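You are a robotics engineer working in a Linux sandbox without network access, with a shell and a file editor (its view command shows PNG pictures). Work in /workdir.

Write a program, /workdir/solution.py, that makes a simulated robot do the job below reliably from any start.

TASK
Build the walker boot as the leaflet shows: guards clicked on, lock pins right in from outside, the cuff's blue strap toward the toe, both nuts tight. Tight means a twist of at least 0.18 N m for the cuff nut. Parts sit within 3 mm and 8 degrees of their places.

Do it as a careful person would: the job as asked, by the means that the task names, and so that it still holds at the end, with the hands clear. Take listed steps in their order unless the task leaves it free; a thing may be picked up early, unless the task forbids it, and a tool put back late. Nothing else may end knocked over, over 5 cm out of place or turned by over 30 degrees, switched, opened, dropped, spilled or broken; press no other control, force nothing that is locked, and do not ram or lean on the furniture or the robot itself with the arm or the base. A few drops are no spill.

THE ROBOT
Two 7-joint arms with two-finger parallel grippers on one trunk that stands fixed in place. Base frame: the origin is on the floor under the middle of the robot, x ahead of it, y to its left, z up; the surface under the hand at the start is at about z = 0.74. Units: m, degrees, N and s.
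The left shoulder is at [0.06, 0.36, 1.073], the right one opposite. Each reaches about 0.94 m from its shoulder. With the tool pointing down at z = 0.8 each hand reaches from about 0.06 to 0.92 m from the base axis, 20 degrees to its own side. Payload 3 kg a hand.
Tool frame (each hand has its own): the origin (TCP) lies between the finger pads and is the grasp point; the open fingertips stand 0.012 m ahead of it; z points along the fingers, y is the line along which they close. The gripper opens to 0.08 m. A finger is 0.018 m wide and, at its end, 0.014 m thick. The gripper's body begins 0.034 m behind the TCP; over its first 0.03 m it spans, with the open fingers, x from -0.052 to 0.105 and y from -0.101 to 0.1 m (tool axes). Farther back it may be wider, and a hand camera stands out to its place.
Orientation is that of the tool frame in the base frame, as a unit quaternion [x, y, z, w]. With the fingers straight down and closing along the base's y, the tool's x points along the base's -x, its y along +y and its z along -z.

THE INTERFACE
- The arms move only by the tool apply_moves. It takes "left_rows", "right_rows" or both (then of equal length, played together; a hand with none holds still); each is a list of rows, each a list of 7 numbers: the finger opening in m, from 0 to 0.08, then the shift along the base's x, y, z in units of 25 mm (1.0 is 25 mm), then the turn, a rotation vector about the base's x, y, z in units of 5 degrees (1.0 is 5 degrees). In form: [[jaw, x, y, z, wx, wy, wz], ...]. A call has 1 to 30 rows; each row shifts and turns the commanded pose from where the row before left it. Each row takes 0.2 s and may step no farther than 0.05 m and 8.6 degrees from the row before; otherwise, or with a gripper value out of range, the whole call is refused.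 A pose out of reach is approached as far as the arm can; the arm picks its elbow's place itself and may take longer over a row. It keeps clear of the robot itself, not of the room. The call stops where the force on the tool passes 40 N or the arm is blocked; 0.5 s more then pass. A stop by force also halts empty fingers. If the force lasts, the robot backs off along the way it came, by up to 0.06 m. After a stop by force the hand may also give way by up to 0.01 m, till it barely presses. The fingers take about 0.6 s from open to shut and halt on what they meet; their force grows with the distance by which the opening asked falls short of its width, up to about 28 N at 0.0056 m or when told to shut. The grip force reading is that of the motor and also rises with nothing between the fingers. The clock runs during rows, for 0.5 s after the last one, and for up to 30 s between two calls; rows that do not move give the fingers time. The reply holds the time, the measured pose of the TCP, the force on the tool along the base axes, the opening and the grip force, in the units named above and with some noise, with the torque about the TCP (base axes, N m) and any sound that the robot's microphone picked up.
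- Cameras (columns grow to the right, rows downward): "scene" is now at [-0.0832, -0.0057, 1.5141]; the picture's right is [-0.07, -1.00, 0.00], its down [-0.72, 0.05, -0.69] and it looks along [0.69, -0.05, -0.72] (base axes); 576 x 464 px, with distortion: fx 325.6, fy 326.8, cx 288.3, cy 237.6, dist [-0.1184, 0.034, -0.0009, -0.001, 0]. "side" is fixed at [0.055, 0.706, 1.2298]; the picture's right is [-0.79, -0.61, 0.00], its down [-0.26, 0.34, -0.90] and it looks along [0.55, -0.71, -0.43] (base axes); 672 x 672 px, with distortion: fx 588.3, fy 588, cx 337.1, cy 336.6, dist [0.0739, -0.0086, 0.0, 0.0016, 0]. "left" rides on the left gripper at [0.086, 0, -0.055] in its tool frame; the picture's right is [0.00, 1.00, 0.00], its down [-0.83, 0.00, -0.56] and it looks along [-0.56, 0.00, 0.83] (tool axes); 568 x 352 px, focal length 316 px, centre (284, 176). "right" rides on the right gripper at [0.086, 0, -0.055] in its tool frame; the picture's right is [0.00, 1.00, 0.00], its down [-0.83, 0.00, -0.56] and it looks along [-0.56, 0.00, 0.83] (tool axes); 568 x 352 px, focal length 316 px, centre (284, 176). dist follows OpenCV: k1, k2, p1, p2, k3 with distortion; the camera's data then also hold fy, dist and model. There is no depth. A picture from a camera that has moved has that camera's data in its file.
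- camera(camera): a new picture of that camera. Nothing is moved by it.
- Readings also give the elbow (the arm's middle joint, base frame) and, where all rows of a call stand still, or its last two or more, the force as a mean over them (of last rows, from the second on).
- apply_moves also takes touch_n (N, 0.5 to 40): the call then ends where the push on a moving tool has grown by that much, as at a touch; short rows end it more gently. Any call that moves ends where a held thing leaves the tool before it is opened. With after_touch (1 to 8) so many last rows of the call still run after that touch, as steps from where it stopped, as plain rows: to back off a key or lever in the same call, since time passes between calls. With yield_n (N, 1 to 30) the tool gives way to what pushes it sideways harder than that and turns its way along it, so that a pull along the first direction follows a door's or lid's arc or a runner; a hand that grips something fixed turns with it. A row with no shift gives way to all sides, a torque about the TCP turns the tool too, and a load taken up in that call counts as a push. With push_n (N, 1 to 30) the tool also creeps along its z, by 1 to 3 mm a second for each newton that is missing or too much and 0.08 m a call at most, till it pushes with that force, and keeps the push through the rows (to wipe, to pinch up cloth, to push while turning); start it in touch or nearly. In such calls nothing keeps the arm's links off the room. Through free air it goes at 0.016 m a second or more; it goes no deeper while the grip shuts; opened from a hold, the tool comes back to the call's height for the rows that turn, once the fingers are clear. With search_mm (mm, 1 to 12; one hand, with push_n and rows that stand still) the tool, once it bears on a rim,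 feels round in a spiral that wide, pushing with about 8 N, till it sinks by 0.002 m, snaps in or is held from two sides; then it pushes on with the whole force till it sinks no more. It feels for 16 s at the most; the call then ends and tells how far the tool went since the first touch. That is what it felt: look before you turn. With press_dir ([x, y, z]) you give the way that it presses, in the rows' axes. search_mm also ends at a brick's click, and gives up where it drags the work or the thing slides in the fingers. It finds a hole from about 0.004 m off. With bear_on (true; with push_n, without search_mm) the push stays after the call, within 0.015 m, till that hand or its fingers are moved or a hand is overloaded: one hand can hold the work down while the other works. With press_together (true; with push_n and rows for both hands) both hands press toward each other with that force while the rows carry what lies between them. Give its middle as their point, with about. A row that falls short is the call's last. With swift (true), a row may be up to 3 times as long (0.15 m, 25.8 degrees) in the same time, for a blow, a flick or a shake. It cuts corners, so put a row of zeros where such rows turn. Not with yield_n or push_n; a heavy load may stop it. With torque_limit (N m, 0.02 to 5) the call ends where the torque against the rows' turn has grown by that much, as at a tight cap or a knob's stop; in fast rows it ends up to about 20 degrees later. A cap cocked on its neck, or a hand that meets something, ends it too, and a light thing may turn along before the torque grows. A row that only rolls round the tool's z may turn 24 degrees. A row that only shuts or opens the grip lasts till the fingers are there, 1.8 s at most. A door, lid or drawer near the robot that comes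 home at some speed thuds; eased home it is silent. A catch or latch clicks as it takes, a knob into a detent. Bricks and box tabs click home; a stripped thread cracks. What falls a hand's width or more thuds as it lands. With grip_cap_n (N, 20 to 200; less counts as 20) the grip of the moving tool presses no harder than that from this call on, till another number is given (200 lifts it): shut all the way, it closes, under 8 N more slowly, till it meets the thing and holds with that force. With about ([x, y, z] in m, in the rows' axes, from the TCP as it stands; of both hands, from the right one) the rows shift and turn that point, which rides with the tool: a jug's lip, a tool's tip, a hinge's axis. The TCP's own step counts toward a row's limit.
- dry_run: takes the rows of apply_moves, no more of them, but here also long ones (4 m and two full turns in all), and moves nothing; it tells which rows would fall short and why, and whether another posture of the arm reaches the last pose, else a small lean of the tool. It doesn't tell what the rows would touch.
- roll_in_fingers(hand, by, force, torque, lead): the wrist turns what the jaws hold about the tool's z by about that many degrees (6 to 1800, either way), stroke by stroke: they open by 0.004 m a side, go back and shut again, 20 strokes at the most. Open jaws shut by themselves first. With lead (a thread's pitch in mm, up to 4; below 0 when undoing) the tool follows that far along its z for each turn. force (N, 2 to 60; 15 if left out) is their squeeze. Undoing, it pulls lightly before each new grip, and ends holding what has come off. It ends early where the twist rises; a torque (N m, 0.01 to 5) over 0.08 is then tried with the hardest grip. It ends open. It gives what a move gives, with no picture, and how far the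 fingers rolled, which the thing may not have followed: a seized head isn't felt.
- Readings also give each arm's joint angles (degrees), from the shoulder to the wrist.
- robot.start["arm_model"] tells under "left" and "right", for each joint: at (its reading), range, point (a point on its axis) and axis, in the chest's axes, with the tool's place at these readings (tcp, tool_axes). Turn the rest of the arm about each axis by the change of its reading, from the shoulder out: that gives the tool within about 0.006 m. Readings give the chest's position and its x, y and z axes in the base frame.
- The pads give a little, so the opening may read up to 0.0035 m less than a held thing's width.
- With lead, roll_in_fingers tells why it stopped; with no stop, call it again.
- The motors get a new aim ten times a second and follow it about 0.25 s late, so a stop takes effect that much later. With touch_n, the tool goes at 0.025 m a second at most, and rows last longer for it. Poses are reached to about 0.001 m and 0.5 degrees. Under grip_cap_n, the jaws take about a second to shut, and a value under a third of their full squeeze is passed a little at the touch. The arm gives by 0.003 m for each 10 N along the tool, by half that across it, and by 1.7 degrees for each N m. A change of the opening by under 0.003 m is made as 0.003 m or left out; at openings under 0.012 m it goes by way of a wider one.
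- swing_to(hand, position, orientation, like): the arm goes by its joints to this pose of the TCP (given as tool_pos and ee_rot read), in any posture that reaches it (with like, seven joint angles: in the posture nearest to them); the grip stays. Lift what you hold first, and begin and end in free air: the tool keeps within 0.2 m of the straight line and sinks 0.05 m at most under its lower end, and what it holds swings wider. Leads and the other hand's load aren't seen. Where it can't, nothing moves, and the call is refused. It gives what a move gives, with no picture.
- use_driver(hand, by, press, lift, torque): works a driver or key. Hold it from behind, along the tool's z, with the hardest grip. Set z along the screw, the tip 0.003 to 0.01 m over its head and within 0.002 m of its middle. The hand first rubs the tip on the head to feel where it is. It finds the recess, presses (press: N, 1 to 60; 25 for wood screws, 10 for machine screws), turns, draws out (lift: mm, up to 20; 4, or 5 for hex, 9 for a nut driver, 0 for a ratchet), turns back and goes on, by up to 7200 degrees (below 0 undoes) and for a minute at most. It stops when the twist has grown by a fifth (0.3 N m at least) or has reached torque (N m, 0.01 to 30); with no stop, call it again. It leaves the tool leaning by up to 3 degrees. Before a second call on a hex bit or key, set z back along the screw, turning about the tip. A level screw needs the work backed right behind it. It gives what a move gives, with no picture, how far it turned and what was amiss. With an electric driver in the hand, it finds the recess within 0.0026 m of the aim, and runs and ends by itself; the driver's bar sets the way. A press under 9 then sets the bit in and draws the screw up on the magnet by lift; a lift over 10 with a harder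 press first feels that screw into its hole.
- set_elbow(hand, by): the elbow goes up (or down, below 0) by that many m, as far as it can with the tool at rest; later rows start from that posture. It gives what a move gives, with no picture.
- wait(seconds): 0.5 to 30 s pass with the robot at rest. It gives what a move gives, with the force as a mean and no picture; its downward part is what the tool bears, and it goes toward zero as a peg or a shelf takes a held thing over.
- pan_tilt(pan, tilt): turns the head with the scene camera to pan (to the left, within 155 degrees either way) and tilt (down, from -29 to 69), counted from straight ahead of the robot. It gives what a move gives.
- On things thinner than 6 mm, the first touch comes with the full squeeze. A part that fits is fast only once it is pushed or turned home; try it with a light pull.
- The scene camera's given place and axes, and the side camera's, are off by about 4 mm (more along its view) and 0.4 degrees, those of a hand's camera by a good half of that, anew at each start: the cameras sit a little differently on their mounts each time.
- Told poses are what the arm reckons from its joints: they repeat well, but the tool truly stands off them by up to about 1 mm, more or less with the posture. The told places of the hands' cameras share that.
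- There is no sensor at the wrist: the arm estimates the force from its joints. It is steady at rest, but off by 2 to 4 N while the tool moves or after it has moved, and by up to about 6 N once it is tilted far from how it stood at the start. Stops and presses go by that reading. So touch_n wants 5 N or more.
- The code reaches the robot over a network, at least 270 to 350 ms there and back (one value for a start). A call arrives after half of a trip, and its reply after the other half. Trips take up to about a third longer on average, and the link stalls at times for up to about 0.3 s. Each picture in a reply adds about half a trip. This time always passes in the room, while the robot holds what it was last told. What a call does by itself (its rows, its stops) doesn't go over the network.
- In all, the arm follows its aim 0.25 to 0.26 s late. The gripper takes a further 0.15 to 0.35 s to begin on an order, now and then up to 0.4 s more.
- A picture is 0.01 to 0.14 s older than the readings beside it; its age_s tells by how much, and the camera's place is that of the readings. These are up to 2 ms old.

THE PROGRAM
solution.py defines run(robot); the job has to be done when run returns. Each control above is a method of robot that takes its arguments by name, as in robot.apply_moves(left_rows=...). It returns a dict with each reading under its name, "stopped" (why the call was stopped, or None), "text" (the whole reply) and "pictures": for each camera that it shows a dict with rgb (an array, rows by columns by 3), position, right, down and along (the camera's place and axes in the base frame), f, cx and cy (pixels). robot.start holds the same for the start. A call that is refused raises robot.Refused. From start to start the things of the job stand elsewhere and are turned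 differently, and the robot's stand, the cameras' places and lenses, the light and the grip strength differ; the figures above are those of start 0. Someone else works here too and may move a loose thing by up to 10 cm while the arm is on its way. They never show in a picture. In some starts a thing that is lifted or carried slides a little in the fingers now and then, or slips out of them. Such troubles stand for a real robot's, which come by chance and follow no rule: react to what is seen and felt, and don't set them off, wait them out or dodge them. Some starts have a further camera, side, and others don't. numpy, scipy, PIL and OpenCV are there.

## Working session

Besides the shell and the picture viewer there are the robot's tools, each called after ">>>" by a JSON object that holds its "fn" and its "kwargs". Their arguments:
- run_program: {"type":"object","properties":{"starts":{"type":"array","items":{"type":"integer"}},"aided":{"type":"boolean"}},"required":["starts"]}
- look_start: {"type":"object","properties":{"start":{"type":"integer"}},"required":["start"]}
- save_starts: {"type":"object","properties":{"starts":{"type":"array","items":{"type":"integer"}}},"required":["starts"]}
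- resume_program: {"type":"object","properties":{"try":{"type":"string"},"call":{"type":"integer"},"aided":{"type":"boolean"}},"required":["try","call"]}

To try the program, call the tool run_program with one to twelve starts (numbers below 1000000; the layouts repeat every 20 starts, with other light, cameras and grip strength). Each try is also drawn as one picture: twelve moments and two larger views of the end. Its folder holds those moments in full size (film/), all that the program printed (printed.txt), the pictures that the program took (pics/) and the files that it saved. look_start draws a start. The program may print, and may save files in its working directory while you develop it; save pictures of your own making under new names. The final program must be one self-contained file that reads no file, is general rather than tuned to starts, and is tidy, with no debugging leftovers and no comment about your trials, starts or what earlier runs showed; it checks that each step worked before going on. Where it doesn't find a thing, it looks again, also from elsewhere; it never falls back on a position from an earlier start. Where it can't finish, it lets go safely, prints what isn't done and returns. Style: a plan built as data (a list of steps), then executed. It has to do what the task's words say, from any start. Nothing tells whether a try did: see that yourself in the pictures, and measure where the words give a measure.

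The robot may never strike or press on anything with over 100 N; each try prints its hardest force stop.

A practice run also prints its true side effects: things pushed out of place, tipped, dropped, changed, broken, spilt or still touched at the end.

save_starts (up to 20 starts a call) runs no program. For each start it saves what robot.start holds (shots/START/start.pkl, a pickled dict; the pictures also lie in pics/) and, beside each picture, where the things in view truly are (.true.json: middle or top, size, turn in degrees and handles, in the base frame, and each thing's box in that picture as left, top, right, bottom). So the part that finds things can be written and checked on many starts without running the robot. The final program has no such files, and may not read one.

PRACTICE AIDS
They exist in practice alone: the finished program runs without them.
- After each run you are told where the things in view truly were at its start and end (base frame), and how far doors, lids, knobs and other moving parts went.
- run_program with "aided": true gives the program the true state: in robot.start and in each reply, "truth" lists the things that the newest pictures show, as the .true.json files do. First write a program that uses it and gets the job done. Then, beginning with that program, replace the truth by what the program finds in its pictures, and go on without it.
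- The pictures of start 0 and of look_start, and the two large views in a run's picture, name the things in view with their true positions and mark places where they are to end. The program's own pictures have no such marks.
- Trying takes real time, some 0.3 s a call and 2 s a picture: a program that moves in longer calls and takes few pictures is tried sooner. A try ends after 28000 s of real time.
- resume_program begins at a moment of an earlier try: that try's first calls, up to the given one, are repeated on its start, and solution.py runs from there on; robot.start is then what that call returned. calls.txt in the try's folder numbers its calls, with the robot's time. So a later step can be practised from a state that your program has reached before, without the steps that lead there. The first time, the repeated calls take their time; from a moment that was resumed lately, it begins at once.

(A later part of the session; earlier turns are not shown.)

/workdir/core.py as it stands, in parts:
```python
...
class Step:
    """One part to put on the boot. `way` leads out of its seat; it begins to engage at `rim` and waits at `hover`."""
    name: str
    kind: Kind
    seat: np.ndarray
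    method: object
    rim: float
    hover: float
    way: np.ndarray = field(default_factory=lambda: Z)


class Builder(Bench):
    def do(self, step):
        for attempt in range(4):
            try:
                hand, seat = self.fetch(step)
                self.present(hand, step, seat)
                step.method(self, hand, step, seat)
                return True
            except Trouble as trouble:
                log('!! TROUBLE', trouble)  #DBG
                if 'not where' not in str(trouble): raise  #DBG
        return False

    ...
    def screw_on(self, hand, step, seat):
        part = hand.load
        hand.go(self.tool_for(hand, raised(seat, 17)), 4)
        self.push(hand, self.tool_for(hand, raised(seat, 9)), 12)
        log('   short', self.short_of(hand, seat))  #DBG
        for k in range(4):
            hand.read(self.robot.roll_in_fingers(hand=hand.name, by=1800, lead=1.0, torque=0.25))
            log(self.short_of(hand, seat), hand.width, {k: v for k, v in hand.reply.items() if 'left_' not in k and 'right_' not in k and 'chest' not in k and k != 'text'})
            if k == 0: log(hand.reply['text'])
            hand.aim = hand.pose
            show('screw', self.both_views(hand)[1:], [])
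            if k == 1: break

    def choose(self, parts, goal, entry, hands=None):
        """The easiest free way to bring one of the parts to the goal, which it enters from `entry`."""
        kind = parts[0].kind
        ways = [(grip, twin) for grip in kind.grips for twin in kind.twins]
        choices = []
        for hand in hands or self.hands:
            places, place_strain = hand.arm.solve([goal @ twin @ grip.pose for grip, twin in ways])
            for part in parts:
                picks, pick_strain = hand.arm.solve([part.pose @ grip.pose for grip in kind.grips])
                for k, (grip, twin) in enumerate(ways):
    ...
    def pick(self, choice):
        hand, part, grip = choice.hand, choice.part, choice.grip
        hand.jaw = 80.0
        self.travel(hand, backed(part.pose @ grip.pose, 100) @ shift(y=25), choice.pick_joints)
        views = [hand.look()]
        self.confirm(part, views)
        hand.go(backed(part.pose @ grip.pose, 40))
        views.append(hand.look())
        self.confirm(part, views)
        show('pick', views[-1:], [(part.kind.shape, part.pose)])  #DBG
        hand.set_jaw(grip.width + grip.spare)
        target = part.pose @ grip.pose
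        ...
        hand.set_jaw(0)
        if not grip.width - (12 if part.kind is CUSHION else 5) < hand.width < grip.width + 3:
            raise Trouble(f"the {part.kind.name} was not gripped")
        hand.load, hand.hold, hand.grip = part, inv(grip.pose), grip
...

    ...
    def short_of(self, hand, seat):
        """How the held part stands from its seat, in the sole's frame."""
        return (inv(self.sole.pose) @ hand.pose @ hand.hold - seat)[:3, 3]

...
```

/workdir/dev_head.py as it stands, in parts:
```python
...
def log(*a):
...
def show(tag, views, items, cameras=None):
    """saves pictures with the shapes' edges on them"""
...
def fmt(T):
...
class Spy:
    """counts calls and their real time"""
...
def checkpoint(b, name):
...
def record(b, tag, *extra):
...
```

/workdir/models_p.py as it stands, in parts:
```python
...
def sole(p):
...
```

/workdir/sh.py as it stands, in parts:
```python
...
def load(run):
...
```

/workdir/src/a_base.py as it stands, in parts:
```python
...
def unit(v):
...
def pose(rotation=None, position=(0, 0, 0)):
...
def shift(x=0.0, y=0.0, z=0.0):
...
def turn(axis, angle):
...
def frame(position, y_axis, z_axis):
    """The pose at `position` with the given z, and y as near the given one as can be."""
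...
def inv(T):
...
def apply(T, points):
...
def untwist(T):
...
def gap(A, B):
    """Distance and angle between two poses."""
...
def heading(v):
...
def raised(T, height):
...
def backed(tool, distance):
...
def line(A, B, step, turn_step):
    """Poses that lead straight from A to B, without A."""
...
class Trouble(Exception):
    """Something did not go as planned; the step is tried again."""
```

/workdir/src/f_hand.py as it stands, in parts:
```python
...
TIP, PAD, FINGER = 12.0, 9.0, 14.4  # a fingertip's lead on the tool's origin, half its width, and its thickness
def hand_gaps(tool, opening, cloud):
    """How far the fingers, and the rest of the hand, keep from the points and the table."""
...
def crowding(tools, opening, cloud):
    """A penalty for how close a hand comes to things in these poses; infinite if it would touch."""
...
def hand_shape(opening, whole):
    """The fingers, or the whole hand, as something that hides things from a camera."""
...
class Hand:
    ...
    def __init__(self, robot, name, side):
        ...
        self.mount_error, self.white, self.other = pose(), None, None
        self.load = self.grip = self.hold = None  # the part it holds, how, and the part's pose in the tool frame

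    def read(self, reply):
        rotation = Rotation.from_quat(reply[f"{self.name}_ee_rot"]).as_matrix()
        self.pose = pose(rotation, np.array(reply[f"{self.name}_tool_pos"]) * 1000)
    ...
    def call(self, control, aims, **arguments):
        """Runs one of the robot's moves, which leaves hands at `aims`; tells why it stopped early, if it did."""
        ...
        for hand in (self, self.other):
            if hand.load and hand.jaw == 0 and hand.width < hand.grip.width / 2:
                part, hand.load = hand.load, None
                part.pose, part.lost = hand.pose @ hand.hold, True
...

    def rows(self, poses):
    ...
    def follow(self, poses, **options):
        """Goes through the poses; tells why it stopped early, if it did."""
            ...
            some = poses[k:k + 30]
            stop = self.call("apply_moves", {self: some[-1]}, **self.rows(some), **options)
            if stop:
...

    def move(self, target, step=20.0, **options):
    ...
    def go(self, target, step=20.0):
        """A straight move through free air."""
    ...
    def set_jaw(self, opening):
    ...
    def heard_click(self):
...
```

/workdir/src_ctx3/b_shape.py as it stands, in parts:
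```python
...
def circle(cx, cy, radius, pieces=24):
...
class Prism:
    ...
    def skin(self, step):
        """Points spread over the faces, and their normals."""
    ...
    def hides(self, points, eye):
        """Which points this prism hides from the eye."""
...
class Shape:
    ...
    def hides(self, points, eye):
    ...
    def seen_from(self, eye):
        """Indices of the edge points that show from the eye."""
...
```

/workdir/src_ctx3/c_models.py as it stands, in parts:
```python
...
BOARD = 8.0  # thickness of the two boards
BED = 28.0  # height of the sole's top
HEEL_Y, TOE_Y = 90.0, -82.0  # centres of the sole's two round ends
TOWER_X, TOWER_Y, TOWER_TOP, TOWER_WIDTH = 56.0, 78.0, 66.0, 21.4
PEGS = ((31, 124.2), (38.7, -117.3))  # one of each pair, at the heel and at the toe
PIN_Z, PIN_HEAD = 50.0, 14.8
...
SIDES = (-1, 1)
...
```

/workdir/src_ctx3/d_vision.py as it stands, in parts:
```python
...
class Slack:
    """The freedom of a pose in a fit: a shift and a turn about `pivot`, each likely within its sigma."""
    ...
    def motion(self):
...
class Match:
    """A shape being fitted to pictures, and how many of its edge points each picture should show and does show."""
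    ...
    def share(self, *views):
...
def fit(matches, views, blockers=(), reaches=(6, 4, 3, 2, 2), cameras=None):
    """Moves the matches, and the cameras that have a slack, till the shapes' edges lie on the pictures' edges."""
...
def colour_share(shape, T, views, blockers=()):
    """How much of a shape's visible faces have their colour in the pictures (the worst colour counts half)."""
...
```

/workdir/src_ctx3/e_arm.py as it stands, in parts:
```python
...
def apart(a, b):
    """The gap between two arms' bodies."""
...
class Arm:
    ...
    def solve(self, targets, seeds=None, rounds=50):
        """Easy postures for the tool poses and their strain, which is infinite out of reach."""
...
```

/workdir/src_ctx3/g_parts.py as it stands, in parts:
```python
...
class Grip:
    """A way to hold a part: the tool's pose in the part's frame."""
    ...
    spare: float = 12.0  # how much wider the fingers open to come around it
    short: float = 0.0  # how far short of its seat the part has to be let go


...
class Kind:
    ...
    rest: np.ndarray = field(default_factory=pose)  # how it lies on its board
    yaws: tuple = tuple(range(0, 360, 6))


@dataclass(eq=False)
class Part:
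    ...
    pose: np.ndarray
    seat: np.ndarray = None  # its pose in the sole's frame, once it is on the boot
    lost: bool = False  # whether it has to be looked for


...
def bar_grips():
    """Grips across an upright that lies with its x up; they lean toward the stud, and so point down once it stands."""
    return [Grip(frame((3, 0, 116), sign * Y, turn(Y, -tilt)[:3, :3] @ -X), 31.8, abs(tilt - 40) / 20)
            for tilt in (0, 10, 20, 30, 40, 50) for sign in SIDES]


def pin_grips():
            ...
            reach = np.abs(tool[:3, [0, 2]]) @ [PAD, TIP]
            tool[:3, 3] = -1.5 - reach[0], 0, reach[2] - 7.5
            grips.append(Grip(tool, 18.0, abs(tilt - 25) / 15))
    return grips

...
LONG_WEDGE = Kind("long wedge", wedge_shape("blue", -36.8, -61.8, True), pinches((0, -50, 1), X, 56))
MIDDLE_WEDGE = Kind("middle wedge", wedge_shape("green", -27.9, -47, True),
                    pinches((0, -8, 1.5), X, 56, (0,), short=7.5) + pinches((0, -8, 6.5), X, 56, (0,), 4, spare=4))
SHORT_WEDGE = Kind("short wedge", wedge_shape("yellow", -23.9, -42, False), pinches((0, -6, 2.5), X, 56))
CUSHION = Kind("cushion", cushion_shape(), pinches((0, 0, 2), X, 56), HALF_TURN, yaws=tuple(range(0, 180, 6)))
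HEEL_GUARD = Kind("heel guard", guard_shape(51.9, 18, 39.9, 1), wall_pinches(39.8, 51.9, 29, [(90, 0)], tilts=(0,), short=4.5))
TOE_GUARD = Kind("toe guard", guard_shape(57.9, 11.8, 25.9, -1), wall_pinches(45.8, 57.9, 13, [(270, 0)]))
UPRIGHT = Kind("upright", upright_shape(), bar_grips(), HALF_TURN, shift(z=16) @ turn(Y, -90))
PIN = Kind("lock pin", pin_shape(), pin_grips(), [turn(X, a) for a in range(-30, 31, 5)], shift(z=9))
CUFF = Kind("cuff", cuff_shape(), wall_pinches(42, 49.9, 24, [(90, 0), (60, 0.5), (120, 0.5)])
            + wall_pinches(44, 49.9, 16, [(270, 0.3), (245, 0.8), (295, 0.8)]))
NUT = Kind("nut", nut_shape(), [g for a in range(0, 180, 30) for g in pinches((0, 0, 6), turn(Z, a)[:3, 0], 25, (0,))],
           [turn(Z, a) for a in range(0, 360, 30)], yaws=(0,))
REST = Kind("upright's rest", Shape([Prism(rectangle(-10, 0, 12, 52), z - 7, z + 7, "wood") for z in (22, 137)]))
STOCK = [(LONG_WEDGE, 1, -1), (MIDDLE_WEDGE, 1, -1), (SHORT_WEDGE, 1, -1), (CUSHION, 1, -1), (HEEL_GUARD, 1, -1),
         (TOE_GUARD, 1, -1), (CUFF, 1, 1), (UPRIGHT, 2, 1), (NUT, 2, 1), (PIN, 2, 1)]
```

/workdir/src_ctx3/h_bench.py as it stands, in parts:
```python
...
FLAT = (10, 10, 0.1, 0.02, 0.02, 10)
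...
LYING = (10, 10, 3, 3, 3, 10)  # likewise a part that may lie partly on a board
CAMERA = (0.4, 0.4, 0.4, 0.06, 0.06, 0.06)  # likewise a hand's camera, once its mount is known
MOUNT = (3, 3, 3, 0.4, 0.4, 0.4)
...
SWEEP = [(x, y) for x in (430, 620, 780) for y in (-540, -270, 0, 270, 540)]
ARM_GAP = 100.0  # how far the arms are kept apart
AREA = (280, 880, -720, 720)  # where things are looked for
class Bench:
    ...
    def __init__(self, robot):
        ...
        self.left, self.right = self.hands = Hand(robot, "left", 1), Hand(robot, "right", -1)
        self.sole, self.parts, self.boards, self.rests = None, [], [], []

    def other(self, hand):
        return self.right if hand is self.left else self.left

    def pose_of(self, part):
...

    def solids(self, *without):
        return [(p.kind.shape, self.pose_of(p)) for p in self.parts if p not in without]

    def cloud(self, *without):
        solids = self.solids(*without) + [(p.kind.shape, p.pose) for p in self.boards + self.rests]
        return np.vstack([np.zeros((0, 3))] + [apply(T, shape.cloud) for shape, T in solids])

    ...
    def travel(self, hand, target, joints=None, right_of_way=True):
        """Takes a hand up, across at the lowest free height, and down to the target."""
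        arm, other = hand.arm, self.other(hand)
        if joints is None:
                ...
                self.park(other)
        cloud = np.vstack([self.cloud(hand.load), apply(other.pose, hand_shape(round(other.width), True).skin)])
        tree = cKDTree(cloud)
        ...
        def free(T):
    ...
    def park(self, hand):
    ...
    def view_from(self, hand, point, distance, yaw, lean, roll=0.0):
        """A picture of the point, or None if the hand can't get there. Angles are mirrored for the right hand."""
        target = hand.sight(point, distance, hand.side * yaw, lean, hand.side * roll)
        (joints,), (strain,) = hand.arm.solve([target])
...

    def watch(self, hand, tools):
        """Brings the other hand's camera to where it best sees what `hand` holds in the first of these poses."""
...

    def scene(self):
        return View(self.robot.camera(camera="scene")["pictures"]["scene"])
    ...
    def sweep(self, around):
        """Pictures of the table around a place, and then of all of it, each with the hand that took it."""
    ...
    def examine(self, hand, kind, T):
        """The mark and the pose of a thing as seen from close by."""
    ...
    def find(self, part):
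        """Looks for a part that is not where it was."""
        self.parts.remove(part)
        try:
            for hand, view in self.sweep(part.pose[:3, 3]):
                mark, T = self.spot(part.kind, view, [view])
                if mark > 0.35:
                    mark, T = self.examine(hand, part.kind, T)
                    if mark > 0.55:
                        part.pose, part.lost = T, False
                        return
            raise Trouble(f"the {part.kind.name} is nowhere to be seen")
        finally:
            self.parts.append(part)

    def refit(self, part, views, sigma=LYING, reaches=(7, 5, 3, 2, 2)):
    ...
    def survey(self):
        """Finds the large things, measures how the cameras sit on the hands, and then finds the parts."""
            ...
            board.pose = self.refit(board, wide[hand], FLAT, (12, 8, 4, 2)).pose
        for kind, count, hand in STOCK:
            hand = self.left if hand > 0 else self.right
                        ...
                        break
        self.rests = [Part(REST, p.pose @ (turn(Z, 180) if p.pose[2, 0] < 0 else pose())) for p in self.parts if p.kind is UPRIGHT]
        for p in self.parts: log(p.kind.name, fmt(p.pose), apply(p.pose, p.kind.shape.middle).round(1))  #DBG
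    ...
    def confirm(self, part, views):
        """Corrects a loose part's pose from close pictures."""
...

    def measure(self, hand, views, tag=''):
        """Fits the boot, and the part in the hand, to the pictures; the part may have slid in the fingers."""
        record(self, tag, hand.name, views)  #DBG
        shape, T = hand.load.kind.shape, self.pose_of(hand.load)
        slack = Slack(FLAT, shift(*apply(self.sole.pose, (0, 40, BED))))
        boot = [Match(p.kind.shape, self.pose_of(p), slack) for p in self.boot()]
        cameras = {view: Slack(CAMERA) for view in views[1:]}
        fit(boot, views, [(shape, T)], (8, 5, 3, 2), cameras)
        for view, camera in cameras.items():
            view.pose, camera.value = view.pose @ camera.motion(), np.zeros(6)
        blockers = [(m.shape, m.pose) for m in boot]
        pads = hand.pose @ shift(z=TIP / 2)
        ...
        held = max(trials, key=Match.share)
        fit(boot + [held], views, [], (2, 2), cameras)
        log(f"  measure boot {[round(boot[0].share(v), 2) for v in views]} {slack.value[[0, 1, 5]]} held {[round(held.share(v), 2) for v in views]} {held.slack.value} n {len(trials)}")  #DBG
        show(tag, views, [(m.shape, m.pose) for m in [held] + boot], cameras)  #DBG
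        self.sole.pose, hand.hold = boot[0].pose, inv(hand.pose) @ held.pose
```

View /workdir/v/a.png

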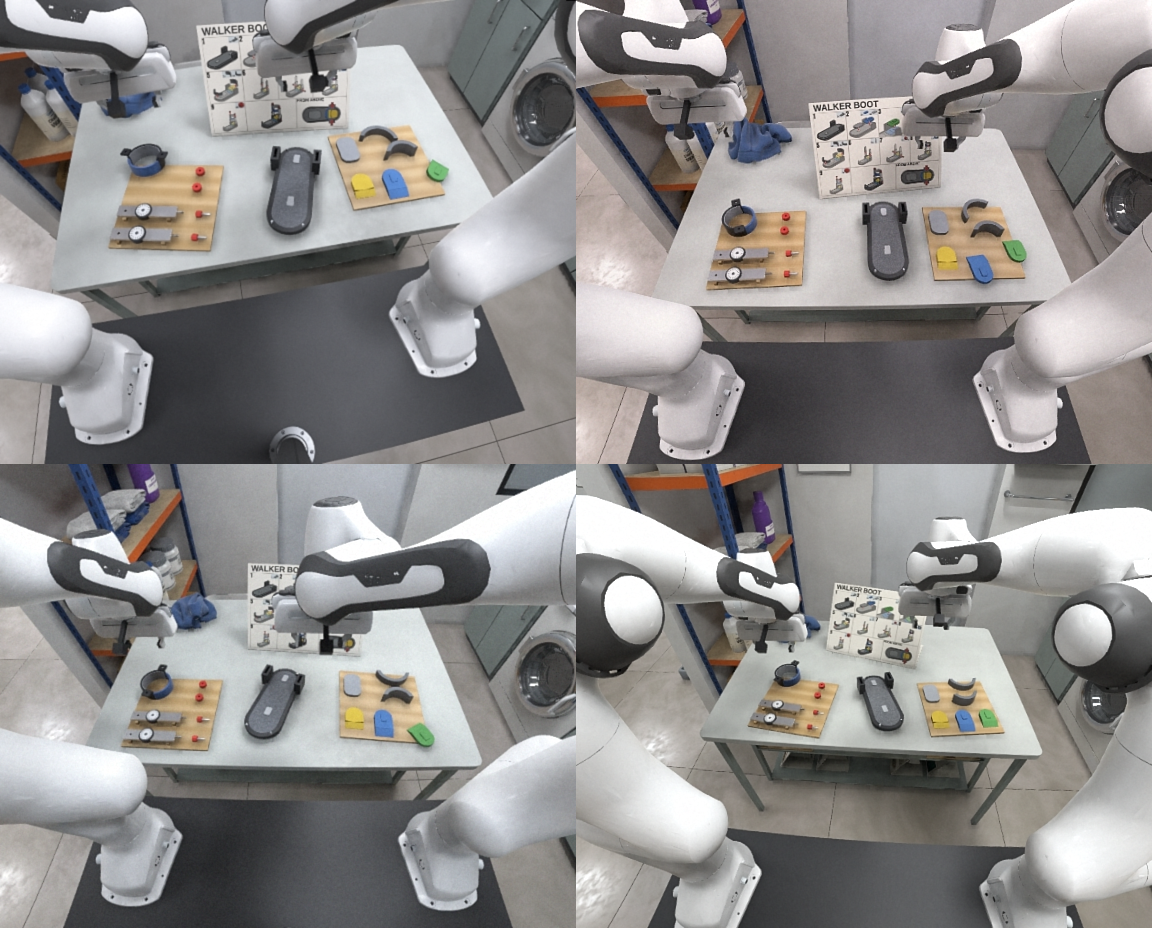

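```bash
cd /workdir && python3 - <<'E'
s=open('src/h_bench.py').read()
s=s.replace('''        self.sole, self.parts, self.boards, self.rests = None, [], [], []

    def other(self, hand):
        return self.right if hand is self.left else self.left
''','''        self.left.other, self.right.other = self.right, self.left
        self.sole, self.parts, self.boards, self.rests = None, [], [], []
''')
s=s.replace('self.other(hand)','hand.other')
s=s.replace('for p in self.parts if p not in without]','for p in self.parts if p not in without and not p.lost]')
s=s.replace("apply(other.pose, hand_shape(round(other.width), True).skin)","apply(other.pose, other.shape()[0].skin)")
s=s.replace('''        """A picture of the point, or None if the hand can't get there. Angles are mirrored for the right hand."""
        target = hand.sight(point, distance, hand.side * yaw, lean, hand.side * roll)''','''        """A picture of the point, or None if the hand can't get there."""
        target = hand.sight(point, distance, yaw, lean, roll)''')
a=s.index('    def watch('); b=s.index('    def scene(')
s=s[:a]+'''    def watch(self, hand, shape, T, avoid, eyes=()):
        """Brings a hand's camera to where it best sees a shape, from another side than `eyes`; tells if it could.

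        It keeps clear of the other hand in the tool poses `avoid`.
        """
        other, point = hand.other, apply(T, shape.middle)
        body = other.shape()[0]
        cloud = np.vstack([self.cloud()] + [apply(tool, body.skin[::3]) for tool in avoid])
        bodies = [other.arm.body(q) for q in other.arm.solve(avoid, other.joints)[0]]
        blockers = [solid for solid in self.solids() if gap(solid[1], T)[0] > 1] + [(body, avoid[0])]
        sights = [hand.sight(point, *s) for s in WATCH_SIGHTS]
        best = 0.0, None, None
        for sight, joints, strain in zip(sights, *hand.arm.solve(sights)):
            if (strain < 2 and hand.side * (sight[1, 3] - avoid[0][1, 3]) > 0 and min(hand_gaps(sight, hand.width, cloud)) > 35
                    and min(apart(hand.arm.body(joints), b) for b in bodies) > ARM_GAP + 10):
                eye = (sight @ hand.told_mount)[:3, 3]
                seen = apply(T, shape.points[shape.seen_from(apply(inv(T), eye))])
                for blocker, U in blockers:
                    seen = seen[~blocker.hides(apply(inv(U), seen), apply(inv(U), eye))]
                baseline = min([np.linalg.norm(np.cross(unit(eye - point), unit(e - point))) for e in eyes], default=1)
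                worth = len(seen) * baseline / np.linalg.norm(eye - point) / (1 + strain)
                best = max(best, (worth, sight, joints), key=lambda b: b[0])
        if best[1] is not None:
            self.travel(hand, *best[1:], right_of_way=False)
        return best[1] is not None

    def views_of(self, part):
        """Two pictures of a part from different sides, taken by the empty hand nearest to it."""
        T, views = self.pose_of(part), []
        hand = min((h for h in self.hands if not h.load), key=lambda h: -h.side * T[1, 3])
        if hand.other.pose[1, 3] * hand.side > -400 and not hand.other.load:
            self.park(hand.other)
        for _ in range(2):
            if self.watch(hand, part.kind.shape, T, [hand.other.pose], [view.pose[:3, 3] for view in views]):
                views.append(hand.look())
        return views or [hand.look()]

    def both_views(self, hand):
        return [hand.look(), hand.other.look()]

'''+s[b:]
s=s.replace('ARM_GAP = ','WATCH_SIGHTS = [(distance, yaw, lean) for distance in (240, 290, 340, 400) for yaw in (0, -25, -50, -75, -100)\n                for lean in (0, -15, -30)]\nARM_GAP = ')
s=s.replace('''        self.parts.remove(part)
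        try:
            for hand, view in self.sweep(part.pose[:3, 3]):
                mark, T = self.spot(part.kind, view, [view])
                if mark > 0.35:
                    mark, T = self.examine(hand, part.kind, T)
                    if mark > 0.55:
                        part.pose, part.lost = T, False
                        return
            raise Trouble(f"the {part.kind.name} is nowhere to be seen")
        finally:
            self.parts.append(part)
''','''        for count, (hand, view) in enumerate(self.sweep(part.pose[:3, 3])):
            record(self, 'find', view)  #DBG
            show('find', [view], [])  #DBG
            if count > 3: break  #DBG
            mark, T = self.spot(part.kind, view, [view])
            if mark > 0.35:
                mark, T = self.examine(hand, part.kind, T)
                if mark > 0.55:
                    part.pose, part.lost = T, False
                    return
        raise Hopeless(f"the {part.kind.name} is nowhere to be seen")
''')
a=s.index('        for kind, count, hand in STOCK:'); b=s.index('        self.rests = [')
s=s[:a]+'''        record(self, 'survey', [wide[h] for h in self.hands], scene)  #DBG
        for kind, count, side in STOCK:
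            board, views = self.boards[side < 0], wide[self.hands[side < 0]]
            x, y = board.pose[:2, 3]
            for _ in range(count):
                part = Part(kind, board.pose, lost=True)
                for view in views:
                    mark, T = self.spot(kind, view, views, (x - 220, x + 250, y - 240, y + 240))
                    if mark > 0.5:
                        part.pose, part.lost = T, False
                        break
                self.parts.append(part)
        for part in self.parts:
            if part.lost:
                log('!! missed', part.kind.name)  #DBG
                self.find(part)
'''+s[b:]
s=s.replace('''    def measure(self, hand, views, tag=''):
        """Fits the boot, and the part in the hand, to the pictures; the part may have slid in the fingers."""
        record(self, tag, hand.name, views)  #DBG
        shape, T = hand.load.kind.shape, self.pose_of(hand.load)
        slack = Slack(FLAT, shift(*apply(self.sole.pose, (0, 40, BED))))
        boot = [Match(p.kind.shape, self.pose_of(p), slack) for p in self.boot()]
        cameras = {view: Slack(CAMERA) for view in views[1:]}
        fit(boot, views, [(shape, T)], (8, 5, 3, 2), cameras)
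        for view, camera in cameras.items():
            view.pose, camera.value = view.pose @ camera.motion(), np.zeros(6)
        blockers''','''    def fit_boot(self, views, without):
        """The boot as fitted to the pictures, whose cameras are corrected against the first one's."""
        slack = Slack(FLAT, shift(*apply(self.sole.pose, (0, 40, BED))))
        boot = [Match(p.kind.shape, self.pose_of(p), slack) for p in self.boot() if p is not without]
        cameras = {view: Slack(CAMERA) for view in views[1:]}
        fit(boot, views, [(without.kind.shape, self.pose_of(without))], (12, 8, 5, 3, 2), cameras)
        log(f"  boot {[round(boot[0].share(v), 2) for v in views]} {[boot[0].tally[v][0] for v in views]} {slack.value[[0, 1, 5]]}")  #DBG
        if boot[0].share() < 0.4:
            show('noboot', views, [(m.shape, m.pose) for m in boot], cameras)  #DBG
            self.sole.lost = True
            raise Trouble("the boot is not where it was")
        for view, camera in cameras.items():
            view.pose = view.pose @ camera.motion()
        return boot

    def measure(self, hand):
        """Fits the boot, and the part in the hand, to both hands' pictures; the part may have slid in the fingers."""
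        views = self.both_views(hand)
        record(self, 'measure', hand.name, views)  #DBG
        shape, T = hand.load.kind.shape, self.pose_of(hand.load)
        boot = self.fit_boot(views, hand.load)
        blockers''')
s=s.replace('''        fit(boot + [held], views, [], (2, 2), cameras)
        log(f"  measure boot {[round(boot[0].share(v), 2) for v in views]} {slack.value[[0, 1, 5]]} held {[round(held.share(v), 2) for v in views]} {held.slack.value} n {len(trials)}")  #DBG
        show(tag, views, [(m.shape, m.pose) for m in [held] + boot], cameras)  #DBG
        self.sole.pose, hand.hold = boot[0].pose, inv(hand.pose) @ held.pose''','''        cameras = {views[1]: Slack(CAMERA)}
        fit(boot + [held], views, [], (2, 2), cameras)
        log(f"  measure held {[round(held.share(v), 2) for v in views]} {[held.tally[v][0] for v in views]} {held.slack.value} n {len(trials)}")  #DBG
        show('measure', views, [(m.shape, m.pose) for m in [held] + boot], cameras)  #DBG
        self.sole.pose = boot[0].pose
        if held.share() < 0.35:
            raise Trouble(f"the {hand.load.kind.name} has slid too far in the fingers")
        hand.hold = inv(hand.pose) @ held.pose

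    def inspect(self, part, views):
        """How a part on the boot stands from its seat, as a shift and a turn; None if it is not seen there."""
        record(self, 'inspect', self.parts.index(part), views)  #DBG
        boot = self.fit_boot(views, part)
        self.sole.pose = boot[0].pose
        shape, trials = part.kind.shape, []
        for out in (0, 4, 8):
            trials.append(Match.free(shape, self.sole.pose @ shift(*part.step.way * out) @ part.seat, SEATED))
            fit(trials[-1:], views, self.solids(part), (6, 4, 3, 2, 2))
        match = max(trials, key=Match.share)
        T = inv(self.sole.pose) @ match.pose
        off = np.r_[(apply(T, shape.middle) - apply(part.seat, shape.middle)), untwist(T @ inv(part.seat))[3:]]
        colour = colour_share(shape, match.pose, views, self.solids(part))
        log(f"  inspect {part.kind.name} off {off} share {[round(m.share(), 2) for m in trials]} {[match.tally[v] for v in views]} colour {colour:.2f}")  #DBG
        show('inspect', views, [(m.shape, m.pose) for m in [match] + boot])  #DBG
        part.pose = match.pose
        return off if match.share() * np.sqrt(colour) > 0.3 else None
''')
s=s.replace('CAMERA = (','SEATED = (3, 3, 3, 3, 3, 3)\nCAMERA = (')
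open('src/h_bench.py','w').write(s)

s=open('src/a_base.py').read()
s=s.rstrip('\n')+'''


class Hopeless(Exception):
    """The job can't be finished."""


'''
open('src/a_base.py','w').write(s)

s=open('src/g_parts.py').read()
s=s.replace('''    seat: np.ndarray = None  # its pose in the sole's frame, once it is on the boot
''','''    step: object = None  # the step that put it on the boot
    seat: np.ndarray = None  # and its pose there, in the sole's frame
''')
s=s.replace('''            tool[:3, 3] = -1.5 - reach[0], 0, reach[2] - 7.5
            grips.append(Grip(tool, 18.0, abs(tilt - 25) / 15))''','''            tool[:3, 3] = 1 - reach[0], 0, reach[2] - 7.5
            grips.append(Grip(tool, 18.0, abs(tilt - 25) / 20, short=8.0))''')
s=s.replace("[turn(X, a) for a in range(-30, 31, 5)]","[turn(X, a) for a in range(-30, 31, 10)]")
open('src/g_parts.py','w').write(s)
E
cat > src/i_build.py <<'E'
# ---------------------------------------------------------------- picking and placing

TRIES = 8  # for each step


@dataclass(eq=False)
class Step:
    """One part to put on the boot. `way` leads out of its seat; it begins to engage at `rim` and waits at `hover`."""
    name: str
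    kind: Kind
    seat: np.ndarray
    insert: object
    rim: float
    hover: float
    secure: object = None
    play: float = 0.0  # how far short of its seat the part may stand till it is secured
    way: np.ndarray = field(default_factory=lambda: Z)


@dataclass(eq=False)
class Choice:
    """Who takes which part how, and as which of its twins it is to arrive."""
    cost: float
    hand: Hand
    part: Part
    grip: Grip
    twin: np.ndarray
    joints: np.ndarray


class Builder(Bench):

    def do(self, step):
        """Carries out a step and checks it; after any trouble it takes up the step from how things then stand."""
        for _ in range(TRIES):
            try:
                self.find_lost()
                part = next((p for p in self.parts if p.step is step), None) or self.place(step)
                if step.secure:
                    step.secure(self, part)
                    self.check(part, 0.0)
                return
            except (Trouble, self.robot.Refused) as trouble:
                print(f"{step.name}: {trouble}"[:120])
                log('!! TROUBLE', trouble)  #DBG
                with suppress(Trouble):
                    self.recover()
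        raise Hopeless(f"the {step.name} would not go on")

    def find_lost(self):
        for part in self.parts:
            if part.lost:
                self.find(part)

    def recover(self):
        """Takes the hands out of the work, and puts back what they hold."""
        for hand in self.hands:
            if hand.load:
                if hand.way_out is not None:
                    hand.move(shift(*hand.way_out) @ hand.aim, 4)
                    hand.way_out = None
                self.put_down(hand, hand.load.pose)
            elif hand.jaw < 80:
                hand.set_jaw(hand.width + 6)
                hand.move(backed(hand.aim, 40), 8)
                hand.set_jaw(80)

    def place(self, step):
        """Fetches a part, puts it into its seat and lets go."""
        choice = self.fetch(step)
        hand, part, seat = choice.hand, choice.part, step.seat @ choice.twin
        self.present(hand, step, seat)
        hand.way_out = self.sole.pose[:3, :3] @ step.way * step.hover
        step.insert(self, hand, step, seat)
        hand.load, hand.way_out, part.step, part.seat = None, None, step, seat
        self.let_go(hand, hand.grip.ease)
        self.check(part, step.play)
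        return part

    def fetch(self, step):
        parts = [p for p in self.parts if p.kind is step.kind and p.step is None]
        goal, entry = self.sole.pose @ step.seat, self.sole.pose[:3, :3] @ step.way * step.hover
        choice = self.choose(parts, goal, entry)
        if choice is None:
            self.relay(parts, goal, entry)
            choice = self.choose(parts, goal, entry)
        if choice is None:
            raise Trouble(f"no hand can bring the {step.kind.name}")
        self.pick(choice)
        return choice

    def relay(self, parts, goal, entry):
        """Moves one of the parts to a free place from where a hand can bring it to the goal."""
        kind = parts[0].kind
        for place in self.free_places(kind, goal):
            if self.choose([Part(kind, place)], goal, entry):
                choice = self.choose(parts, place, 30 * Z, [pose()])
                if choice:
                    log('  relay to', fmt(place))  #DBG
                    self.pick(choice)
                    return self.put_down(choice.hand, place)
        raise Hopeless(f"no hand can take the {kind.name} as it lies")

    def free_places(self, kind, goal):
        """Poses in which a part could lie on a board with room around it, the nearest to the goal first."""
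        room = kind.shape.radius + 20
        tree = cKDTree(np.vstack([apply(T, shape.cloud) for shape, T in self.solids() + self.solids_of(self.rests)])[:, :2])
        span = np.linspace(-1, 1, 3) * max(0.0, 134 - room)
        points = [apply(board.pose, (x, y, BOARD)) for board in self.boards for x in span for y in span]
        points = [p for p in points if tree.query(p[:2])[0] > room]
        rest = shift(*-apply(kind.rest, kind.shape.middle)[:2]) @ kind.rest
        for yaw in (0, 45, -45, 90, -90, 180):
            for point in sorted(points, key=lambda p: np.linalg.norm(p - goal[:3, 3]))[:6]:
                yield shift(*point) @ turn(Z, heading(goal[:3, 0]) + yaw) @ rest

    def choose(self, parts, goal, entry, twins=None):
        """The easiest free way to bring one of the parts to the goal, which it enters from `entry`."""
        kind = parts[0].kind
        ways = [(g, grip, twin) for g, grip in enumerate(kind.grips) for twin in twins or kind.twins]
        choices = []
        for hand in self.hands:
            place_strains = hand.arm.solve([goal @ twin @ grip.pose for _, grip, twin in ways])[1]
            for part in parts:
                joints, pick_strains = hand.arm.solve([part.pose @ grip.pose for grip in kind.grips])
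                for (g, grip, twin), strain in zip(ways, place_strains):
                    choices.append(Choice(grip.cost + pick_strains[g] + strain, hand, part, grip, twin, joints[g]))
        best, penalties = None, {}
        clouds = {part: self.cloud(part) for part in parts}
        for c in sorted(choices, key=lambda c: c.cost):
            if c.cost > (best.cost if best else 8):
                break
            cloud, grip = clouds[c.part], c.grip
            if (c.part, grip) not in penalties:
                pick = c.part.pose @ grip.pose
                own = hand_gaps(pick, 0, apply(c.part.pose, kind.shape.cloud))[1]
                penalties[c.part, grip] = crowding([backed(pick, d) for d in (0, 15, 40, 100)] + [raised(pick, 40)],
                                                   grip.width + grip.spare, cloud) + (np.inf if own < 2 else 0)
            c.cost += penalties[c.part, grip]
            if np.isfinite(c.cost):
                c.cost += self.crowding_at(goal @ c.twin @ grip.pose, entry, grip, cloud)
            if np.isfinite(c.cost) and (best is None or c.cost < best.cost):
                best = c
        if best: log(f"  choose {kind.name}: {best.hand.name} grip {kind.grips.index(best.grip)} twin {untwist(best.twin)[3:]} cost {best.cost:.2f} q {best.joints.round()}")  #DBG
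        return best

    @staticmethod
    def crowding_at(tool, entry, grip, cloud):
        """The penalty for bringing a part in from `entry`, and for taking the hand away."""
        last = shift(*unit(entry) * grip.short) @ tool
        way = [last, *line(last, shift(*entry) @ tool, 12, 90)]
        way += [raised(way[-1], h) for h in (30, 60, 100)] + [backed(last, d) for d in (20, 45)]
        return crowding(way, grip.width + 2, cloud)

    def pick(self, choice):
        hand, part, grip = choice.hand, choice.part, choice.grip
        hand.jaw = 80.0
        self.travel(hand, backed(part.pose @ grip.pose, 100) @ shift(y=25), choice.joints)
        views = [hand.look()]
        self.confirm(part, views)
        hand.go(backed(part.pose @ grip.pose, 40))
        hand.set_jaw(grip.width + grip.spare)
        views.append(hand.look())
        self.confirm(part, views)
        show('pick', views[-1:], [(part.kind.shape, part.pose)])  #DBG
        target = part.pose @ grip.pose
        hand.go(backed(target, 20))
        hand.move(target, 4, touch_n=12)
        if gap(hand.pose, target)[0] < 3:
            hand.set_jaw(0)
        if not grip.width - part.kind.give < hand.width < grip.width + 3:
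            part.lost = True
            raise Trouble(f"the {part.kind.name} was not gripped")
        hand.load, hand.hold, hand.grip = part, inv(grip.pose), grip
        hand.go(raised(hand.aim, 30), 8)

    def put_down(self, hand, place):
        part, tool = hand.load, place @ inv(hand.hold)
        self.travel(hand, raised(tool, 30))
        hand.move(tool, 4, touch_n=12)
        hand.load, part.pose = None, place
        self.let_go(hand, hand.grip.spare)

    def let_go(self, hand, spare):
        hand.set_jaw(max(hand.width, hand.grip.width) + spare)
        hand.go(backed(hand.aim, 15), 5)
        hand.go(backed(hand.aim, 30))
        hand.jaw = 80.0
        hand.go(backed(hand.aim, 40))

    def tool_for(self, hand, seat, out=(0, 0, 0)):
        """The tool pose that has the held part in its seat, or that far out of it."""
        return self.sole.pose @ shift(*out) @ seat @ inv(hand.hold)

    def short_of(self, hand, seat):
        """How the held part stands from its seat, in the sole's frame."""
        log('   short', (inv(self.sole.pose) @ hand.pose @ hand.hold - seat)[:3, 3])  #DBG
        return (inv(self.sole.pose) @ hand.pose @ hand.hold - seat)[:3, 3]

    def present(self, hand, step, seat):
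        """Holds the part before its seat, and measures both till they line up."""
        out = step.way * step.hover
        hover = self.tool_for(hand, seat, out)
        self.travel(hand, hover)
        self.watch(hand.other, step.kind.shape, self.pose_of(hand.load), [hover, self.tool_for(hand, seat)],
                   [(hover @ hand.told_mount)[:3, 3]])
        for _ in range(4):
            self.measure(hand)
            tool, hover = self.tool_for(hand, seat), self.tool_for(hand, seat, out)
            if (np.isinf(self.crowding_at(tool, self.sole.pose[:3, :3] @ out, hand.grip, self.cloud(hand.load)))
                    or np.isinf(hand.arm.solve([tool, hover], hand.joints)[1]).any()):
                raise Trouble(f"the {step.kind.name} has to be gripped anew")
            if max(gap(hand.aim, hover)) < 2.5:
                return
            hand.go(hover, 5)

    def feel_in(self, hand, step, seat, preload):
        """Brings the held part to bear on the rim of its seat, and circles till it sinks in."""
        across = frame((0, 0, 0), Y, step.way)[:3, :2]
        inside = step.way * (step.rim - preload)
        hand.go(self.tool_for(hand, seat, step.way * (step.rim + 4)), 8)
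        hand.move(self.tool_for(hand, seat, inside), 1.2, touch_n=20)
        for radius in (0.6, 1.1, 1.6, 2.1, 2.6, None):
            if self.short_of(hand, seat) @ step.way < step.rim - preload + 1.5:
                return
            if radius:
                log('  spiral', radius)  #DBG
                offsets = circle(0, 0, radius, int(6 + 6 * radius)) @ across.T
                hand.follow([self.tool_for(hand, seat, inside + offset) for offset in (*offsets, offsets[0])])
        raise Trouble(f"the {step.kind.name} does not enter its seat")

    def check(self, part, play):
        """Makes sure that a part sits in its seat, or at most `play` short of it."""
        step = part.step
        for look in (lambda: self.both_views(self.left), lambda: self.views_of(part)):
            off = self.inspect(part, look())
            if off is not None:
                out = off[:3] @ step.way
                aside, tilt = np.linalg.norm(off[:3] - out * step.way), np.linalg.norm(off[3:] - part.kind.axis * off[3:])
                if out < play + 1.6 and aside < 2.2 + play / 4 and tilt < 4 + play / 2:
                    part.out = out
                    return
        if not (step.secure and off is not None and out < step.play + 1.6 and aside < 2.2 + step.play / 4):
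            part.step, part.seat, part.lost = None, None, off is None
        raise Trouble(f"the {part.kind.name} does not sit right")

    # ---- the ways of putting a part in

    def lay(self, hand, step, seat):
        if hand.grip.short:
            hand.go(self.tool_for(hand, seat, 15 * Z), 8)
            hand.go(self.tool_for(hand, seat, hand.grip.short * Z), 2)
        else:
            self.feel_in(hand, step, seat, 3.5)

    def set_on_pegs(self, hand, step, seat):
        self.feel_in(hand, step, seat, 3.5)

    def slide_down(self, hand, step, seat):
        self.feel_in(hand, step, seat, 3.5)
        hand.move(self.tool_for(hand, seat, 4 * Z), 3, touch_n=20)
        hand.move(self.tool_for(hand, seat, -4 * Z), 1.2, touch_n=12)
        if self.short_of(hand, seat)[2] > 4:
            raise Trouble(f"the {step.kind.name} sticks on its way down")

    def start_pin(self, hand, step, seat):
        for _ in range(2):
            hand.go(self.tool_for(hand, seat, step.way * (step.rim + 3)), 4)
            hand.move(self.tool_for(hand, seat, step.way * hand.grip.short), 1.2, touch_n=12)
            self.measure(hand)
            if self.short_of(hand, seat) @ step.way < hand.grip.short + 3:
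                return
        raise Trouble("the lock pin does not enter its hole")

    def start_nut(self, hand, step, seat):
        hand.go(self.tool_for(hand, seat, (step.rim + 4) * Z), 4)
        hand.move(self.tool_for(hand, seat, (step.rim - 5) * Z), 1.2, touch_n=10)
        self.short_of(hand, seat)
        for k in range(5):
            hand.call("roll_in_fingers", {hand: None}, hand=hand.name, by=1800, lead=1.0, torque=0.25)
            log('  nut', self.short_of(hand, seat), hand.reply['text'][:300])  #DBG
            show('screw', [hand.other.look()], [])  #DBG

    # ---- the ways of securing a part

    def click_guard(self, part):
        """Presses a guard down with a fingertip over each of its pegs."""
        x, y = PEGS[int(part.seat[1, 3] < 0)]
        top = BED + part.kind.shape.points[:, 2].max()
        tools = [self.sole.pose @ frame((0, y, top + TIP), side * X, -Z) for side in SIDES]
        ways = [(strain, hand, tool, q) for hand in self.hands for tool, q, strain in zip(tools, *hand.arm.solve(tools))]
        _, hand, tool, joints = min(ways, key=lambda way: way[0] + gap(way[1].pose, way[2])[0] / 200)
        hand.jaw = 2 * x - FINGER
        self.travel(hand, raised(tool, 20), joints)
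        for force in (28, 37):
            hand.go(raised(tool, 9), 6)
            hand.move(raised(tool, -force * 0.7), 1.2, touch_n=force)
            if hand.heard_click():
                break
            log('  no click')  #DBG
        hand.go(raised(tool, 20), 6)
        hand.jaw = 80.0
        hand.go(backed(hand.aim, 40))

    def poise(self, hand, reach):
        """Sets the shut fingertips on the pins' axis, that far out from the tower on the hand's side."""
        side, tools = -hand.side, []
        spot = np.array([side * (TOWER_X + TOWER_WIDTH / 2 + reach), TOWER_Y, PIN_Z])
        for tilt in (25, 35, 45):
            for sign in SIDES:
                tool = frame(spot, sign * Y, turn(Y, side * tilt)[:3, :3] @ -Z)
                tools.append(self.sole.pose @ tool @ shift(np.sign(tool[0, 0]) * side * PAD, 0, -TIP))
        inward = self.sole.pose[:3, 0] * hand.side
        postures, strains = hand.arm.solve(tools)
        cloud = self.cloud(*(p for p in self.parts if p.kind is PIN and p.step))
        home = reach - (PIN_HEAD if reach > PIN_HEAD - 2 else 0)
        costs = [strain + crowding([shift(*inward * home) @ tool], 0, cloud) for tool, strain in zip(tools, strains)]
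        best = int(np.argmin(costs))
        log('  poise', hand.name, np.round(costs, 2))  #DBG
        if np.isinf(costs[best]):
            raise Hopeless(f"the {hand.name} hand can't get at the side of the boot")
        hand.jaw = 0.0
        self.travel(hand, shift(*inward * -20) @ tools[best], postures[best], right_of_way=False)
        hand.go(tools[best], 4)
        return inward

    def press_pin(self, part):
        """Squeezes a pin home between the fingertips of both hands."""
        pusher = self.left if part.step.way[0] < 0 else self.right
        pinned = sum(p.kind is PIN and p.step is not None for p in self.parts) == 2
        self.park(pusher.other)
        inward = {pusher: self.poise(pusher, PIN_HEAD + part.out + 3),
                  pusher.other: self.poise(pusher.other, PIN_HEAD * pinned + 1)}
        show('poise', self.both_views(pusher), [])  #DBG

        def close_in(distance, step, **options):
            paths = {hand: line(hand.aim, shift(*inward[hand] * distance) @ hand.aim, step, 5) for hand in self.hands}
            pusher.call("apply_moves", {hand: path[-1] for hand, path in paths.items()},
                        **self.left.rows(paths[self.left]), **self.right.rows(paths[self.right]), **options)

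        pusher.move(shift(*inward[pusher] * (part.out + 3)) @ pusher.aim, 1.2, touch_n=12)
        close_in(22, 1.0, touch_n=30)
        log('  span', [apply(inv(self.sole.pose), h.pose[:3, 3]) for h in self.hands])  #DBG
        show('pressed', self.both_views(pusher), [])  #DBG
        close_in(-30, 3.0)
        for hand in self.hands:
            hand.go(backed(hand.aim, 60))
            hand.set_jaw(80)


E
cat > src/j_plan.py <<'E'
# ---------------------------------------------------------------- the plan

def pin_seat(side):
    return shift(side * (TOWER_X + TOWER_WIDTH / 2), TOWER_Y, PIN_Z) @ turn(Z, 90 + 90 * side)


PLAN = [
    Step("long wedge", LONG_WEDGE, shift(0, 94, BED), Builder.lay, 3.5, 35),
    Step("cushion", CUSHION, shift(0, -49, BED), Builder.lay, 3.5, 35),
    Step("middle wedge", MIDDLE_WEDGE, shift(0, 94, BED + 11), Builder.lay, 3.5, 35),
    Step("short wedge", SHORT_WEDGE, shift(0, 94, BED + 22), Builder.lay, 3.5, 30),
    Step("heel guard", HEEL_GUARD, shift(0, HEEL_Y, BED), Builder.set_on_pegs, 8, 25, Builder.click_guard, 3.5),
    Step("toe guard", TOE_GUARD, shift(0, TOE_Y, BED), Builder.set_on_pegs, 8, 25, Builder.click_guard, 3.5),
    Step("right upright", UPRIGHT, shift(TOWER_X, TOWER_Y, BED), Builder.slide_down, 38, 52),
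    Step("left upright", UPRIGHT, shift(-TOWER_X, TOWER_Y, BED), Builder.slide_down, 38, 52),
    Step("left lock pin", PIN, pin_seat(-1), Builder.start_pin, 23, 34, Builder.press_pin, 12, -X),
    Step("right lock pin", PIN, pin_seat(1), Builder.start_pin, 23, 34, Builder.press_pin, 12, X),
    Step("cuff", CUFF, shift(0, TOWER_Y, 148), Builder.slide_down, 18, 68),
    Step("right nut", NUT, shift(TOWER_X, TOWER_Y, 193), Builder.start_nut, 13, 26),
    Step("left nut", NUT, shift(-TOWER_X, TOWER_Y, 193), Builder.start_nut, 13, 26),
]
E
python3 - <<'E'
s=open('/workdir/src/g_parts.py').read()
s=s.replace('''    short: float = 0.0  # how far short''','''    ease: float = 3.0  # and how much wider to let go of it in its seat
    short: float = 0.0  # how far short''')
s=s.replace('''    yaws: tuple = tuple(range(0, 360, 6))
''','''    yaws: tuple = tuple(range(0, 360, 6))
    axis: np.ndarray = field(default_factory=lambda: np.zeros(3))  # about which it may turn in its seat
    give: float = 5.0  # how much narrower it may read in the fingers
''')
s=s.replace('''    lost: bool = False''','''    out: float = 0.0  # how far short of that it was last seen
    lost: bool = False''')
s=s.replace("31.8, abs(tilt - 40) / 20)","31.8, abs(tilt - 40) / 20, ease=10)")
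s=s.replace("abs(tilt - 25) / 20, short=8.0)","abs(tilt - 25) / 20, ease=6, short=8)")
s=s.replace("yaws=tuple(range(0, 180, 6)))","yaws=tuple(range(0, 180, 6)), give=12)")
s=s.replace("range(-30, 31, 10)], shift(z=9))","range(-30, 31, 10)], shift(z=9), axis=X)")
s=s.replace("(120, 0.5)])","(120, 0.5)], ease=8)").replace("(295, 0.8)]))","(295, 0.8)], ease=8))")
s=s.replace("yaws=(0,))","yaws=(0,), axis=Z)")
open('/workdir/src/g_parts.py','w').write(s)
s=open('/workdir/src/f_hand.py').read()
s=s.replace("pose in the tool frame\n\n    def read","pose in the tool frame\n        self.way_out = None  # the shift that would take that part out of its seat\n\n    def read")
s=s.replace("hand.width < hand.grip.width / 2:","hand.width < min(3, hand.grip.width / 3):")
s=s.replace("part, hand.load = hand.load, None","part, hand.load, hand.way_out = hand.load, None, None")
open('/workdir/src/f_hand.py','w').write(s)
s=open('/workdir/src/h_bench.py').read()
s=s.replace('''    def solids(self, *without):
        return [(p.kind.shape, self.pose_of(p)) for p in self.parts if p not in without and not p.lost]
''','''    def solids_of(self, parts):
        return [(p.kind.shape, self.pose_of(p)) for p in parts]

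    def solids(self, *without):
        return self.solids_of(p for p in self.parts if p not in without and not p.lost)
''')
s=s.replace("[(p.kind.shape, p.pose) for p in self.boards + self.rests]\n        return","self.solids_of(self.boards + self.rests)\n        return")
open('/workdir/src/h_bench.py','w').write(s)
E
cat > m5.py <<'E'


def run(robot):
    robot = Spy(robot)
    b = Builder(robot)
    k = -1
    try:
        b.survey()
        for k, step in list(enumerate(PLAN))[:LAST]:
            checkpoint(b, k)
            log('==', step.name)
            b.do(step)
        checkpoint(b, k + 1)
    except Exception as e:
        import traceback
        log(traceback.format_exc()); print('END at', k, repr(e)[:100])
        checkpoint(b, 'end')
        return
    for h in b.hands: b.park(h)
LAST = 0
E
sh mk.sh m5.py
```

```text
(no output)
```

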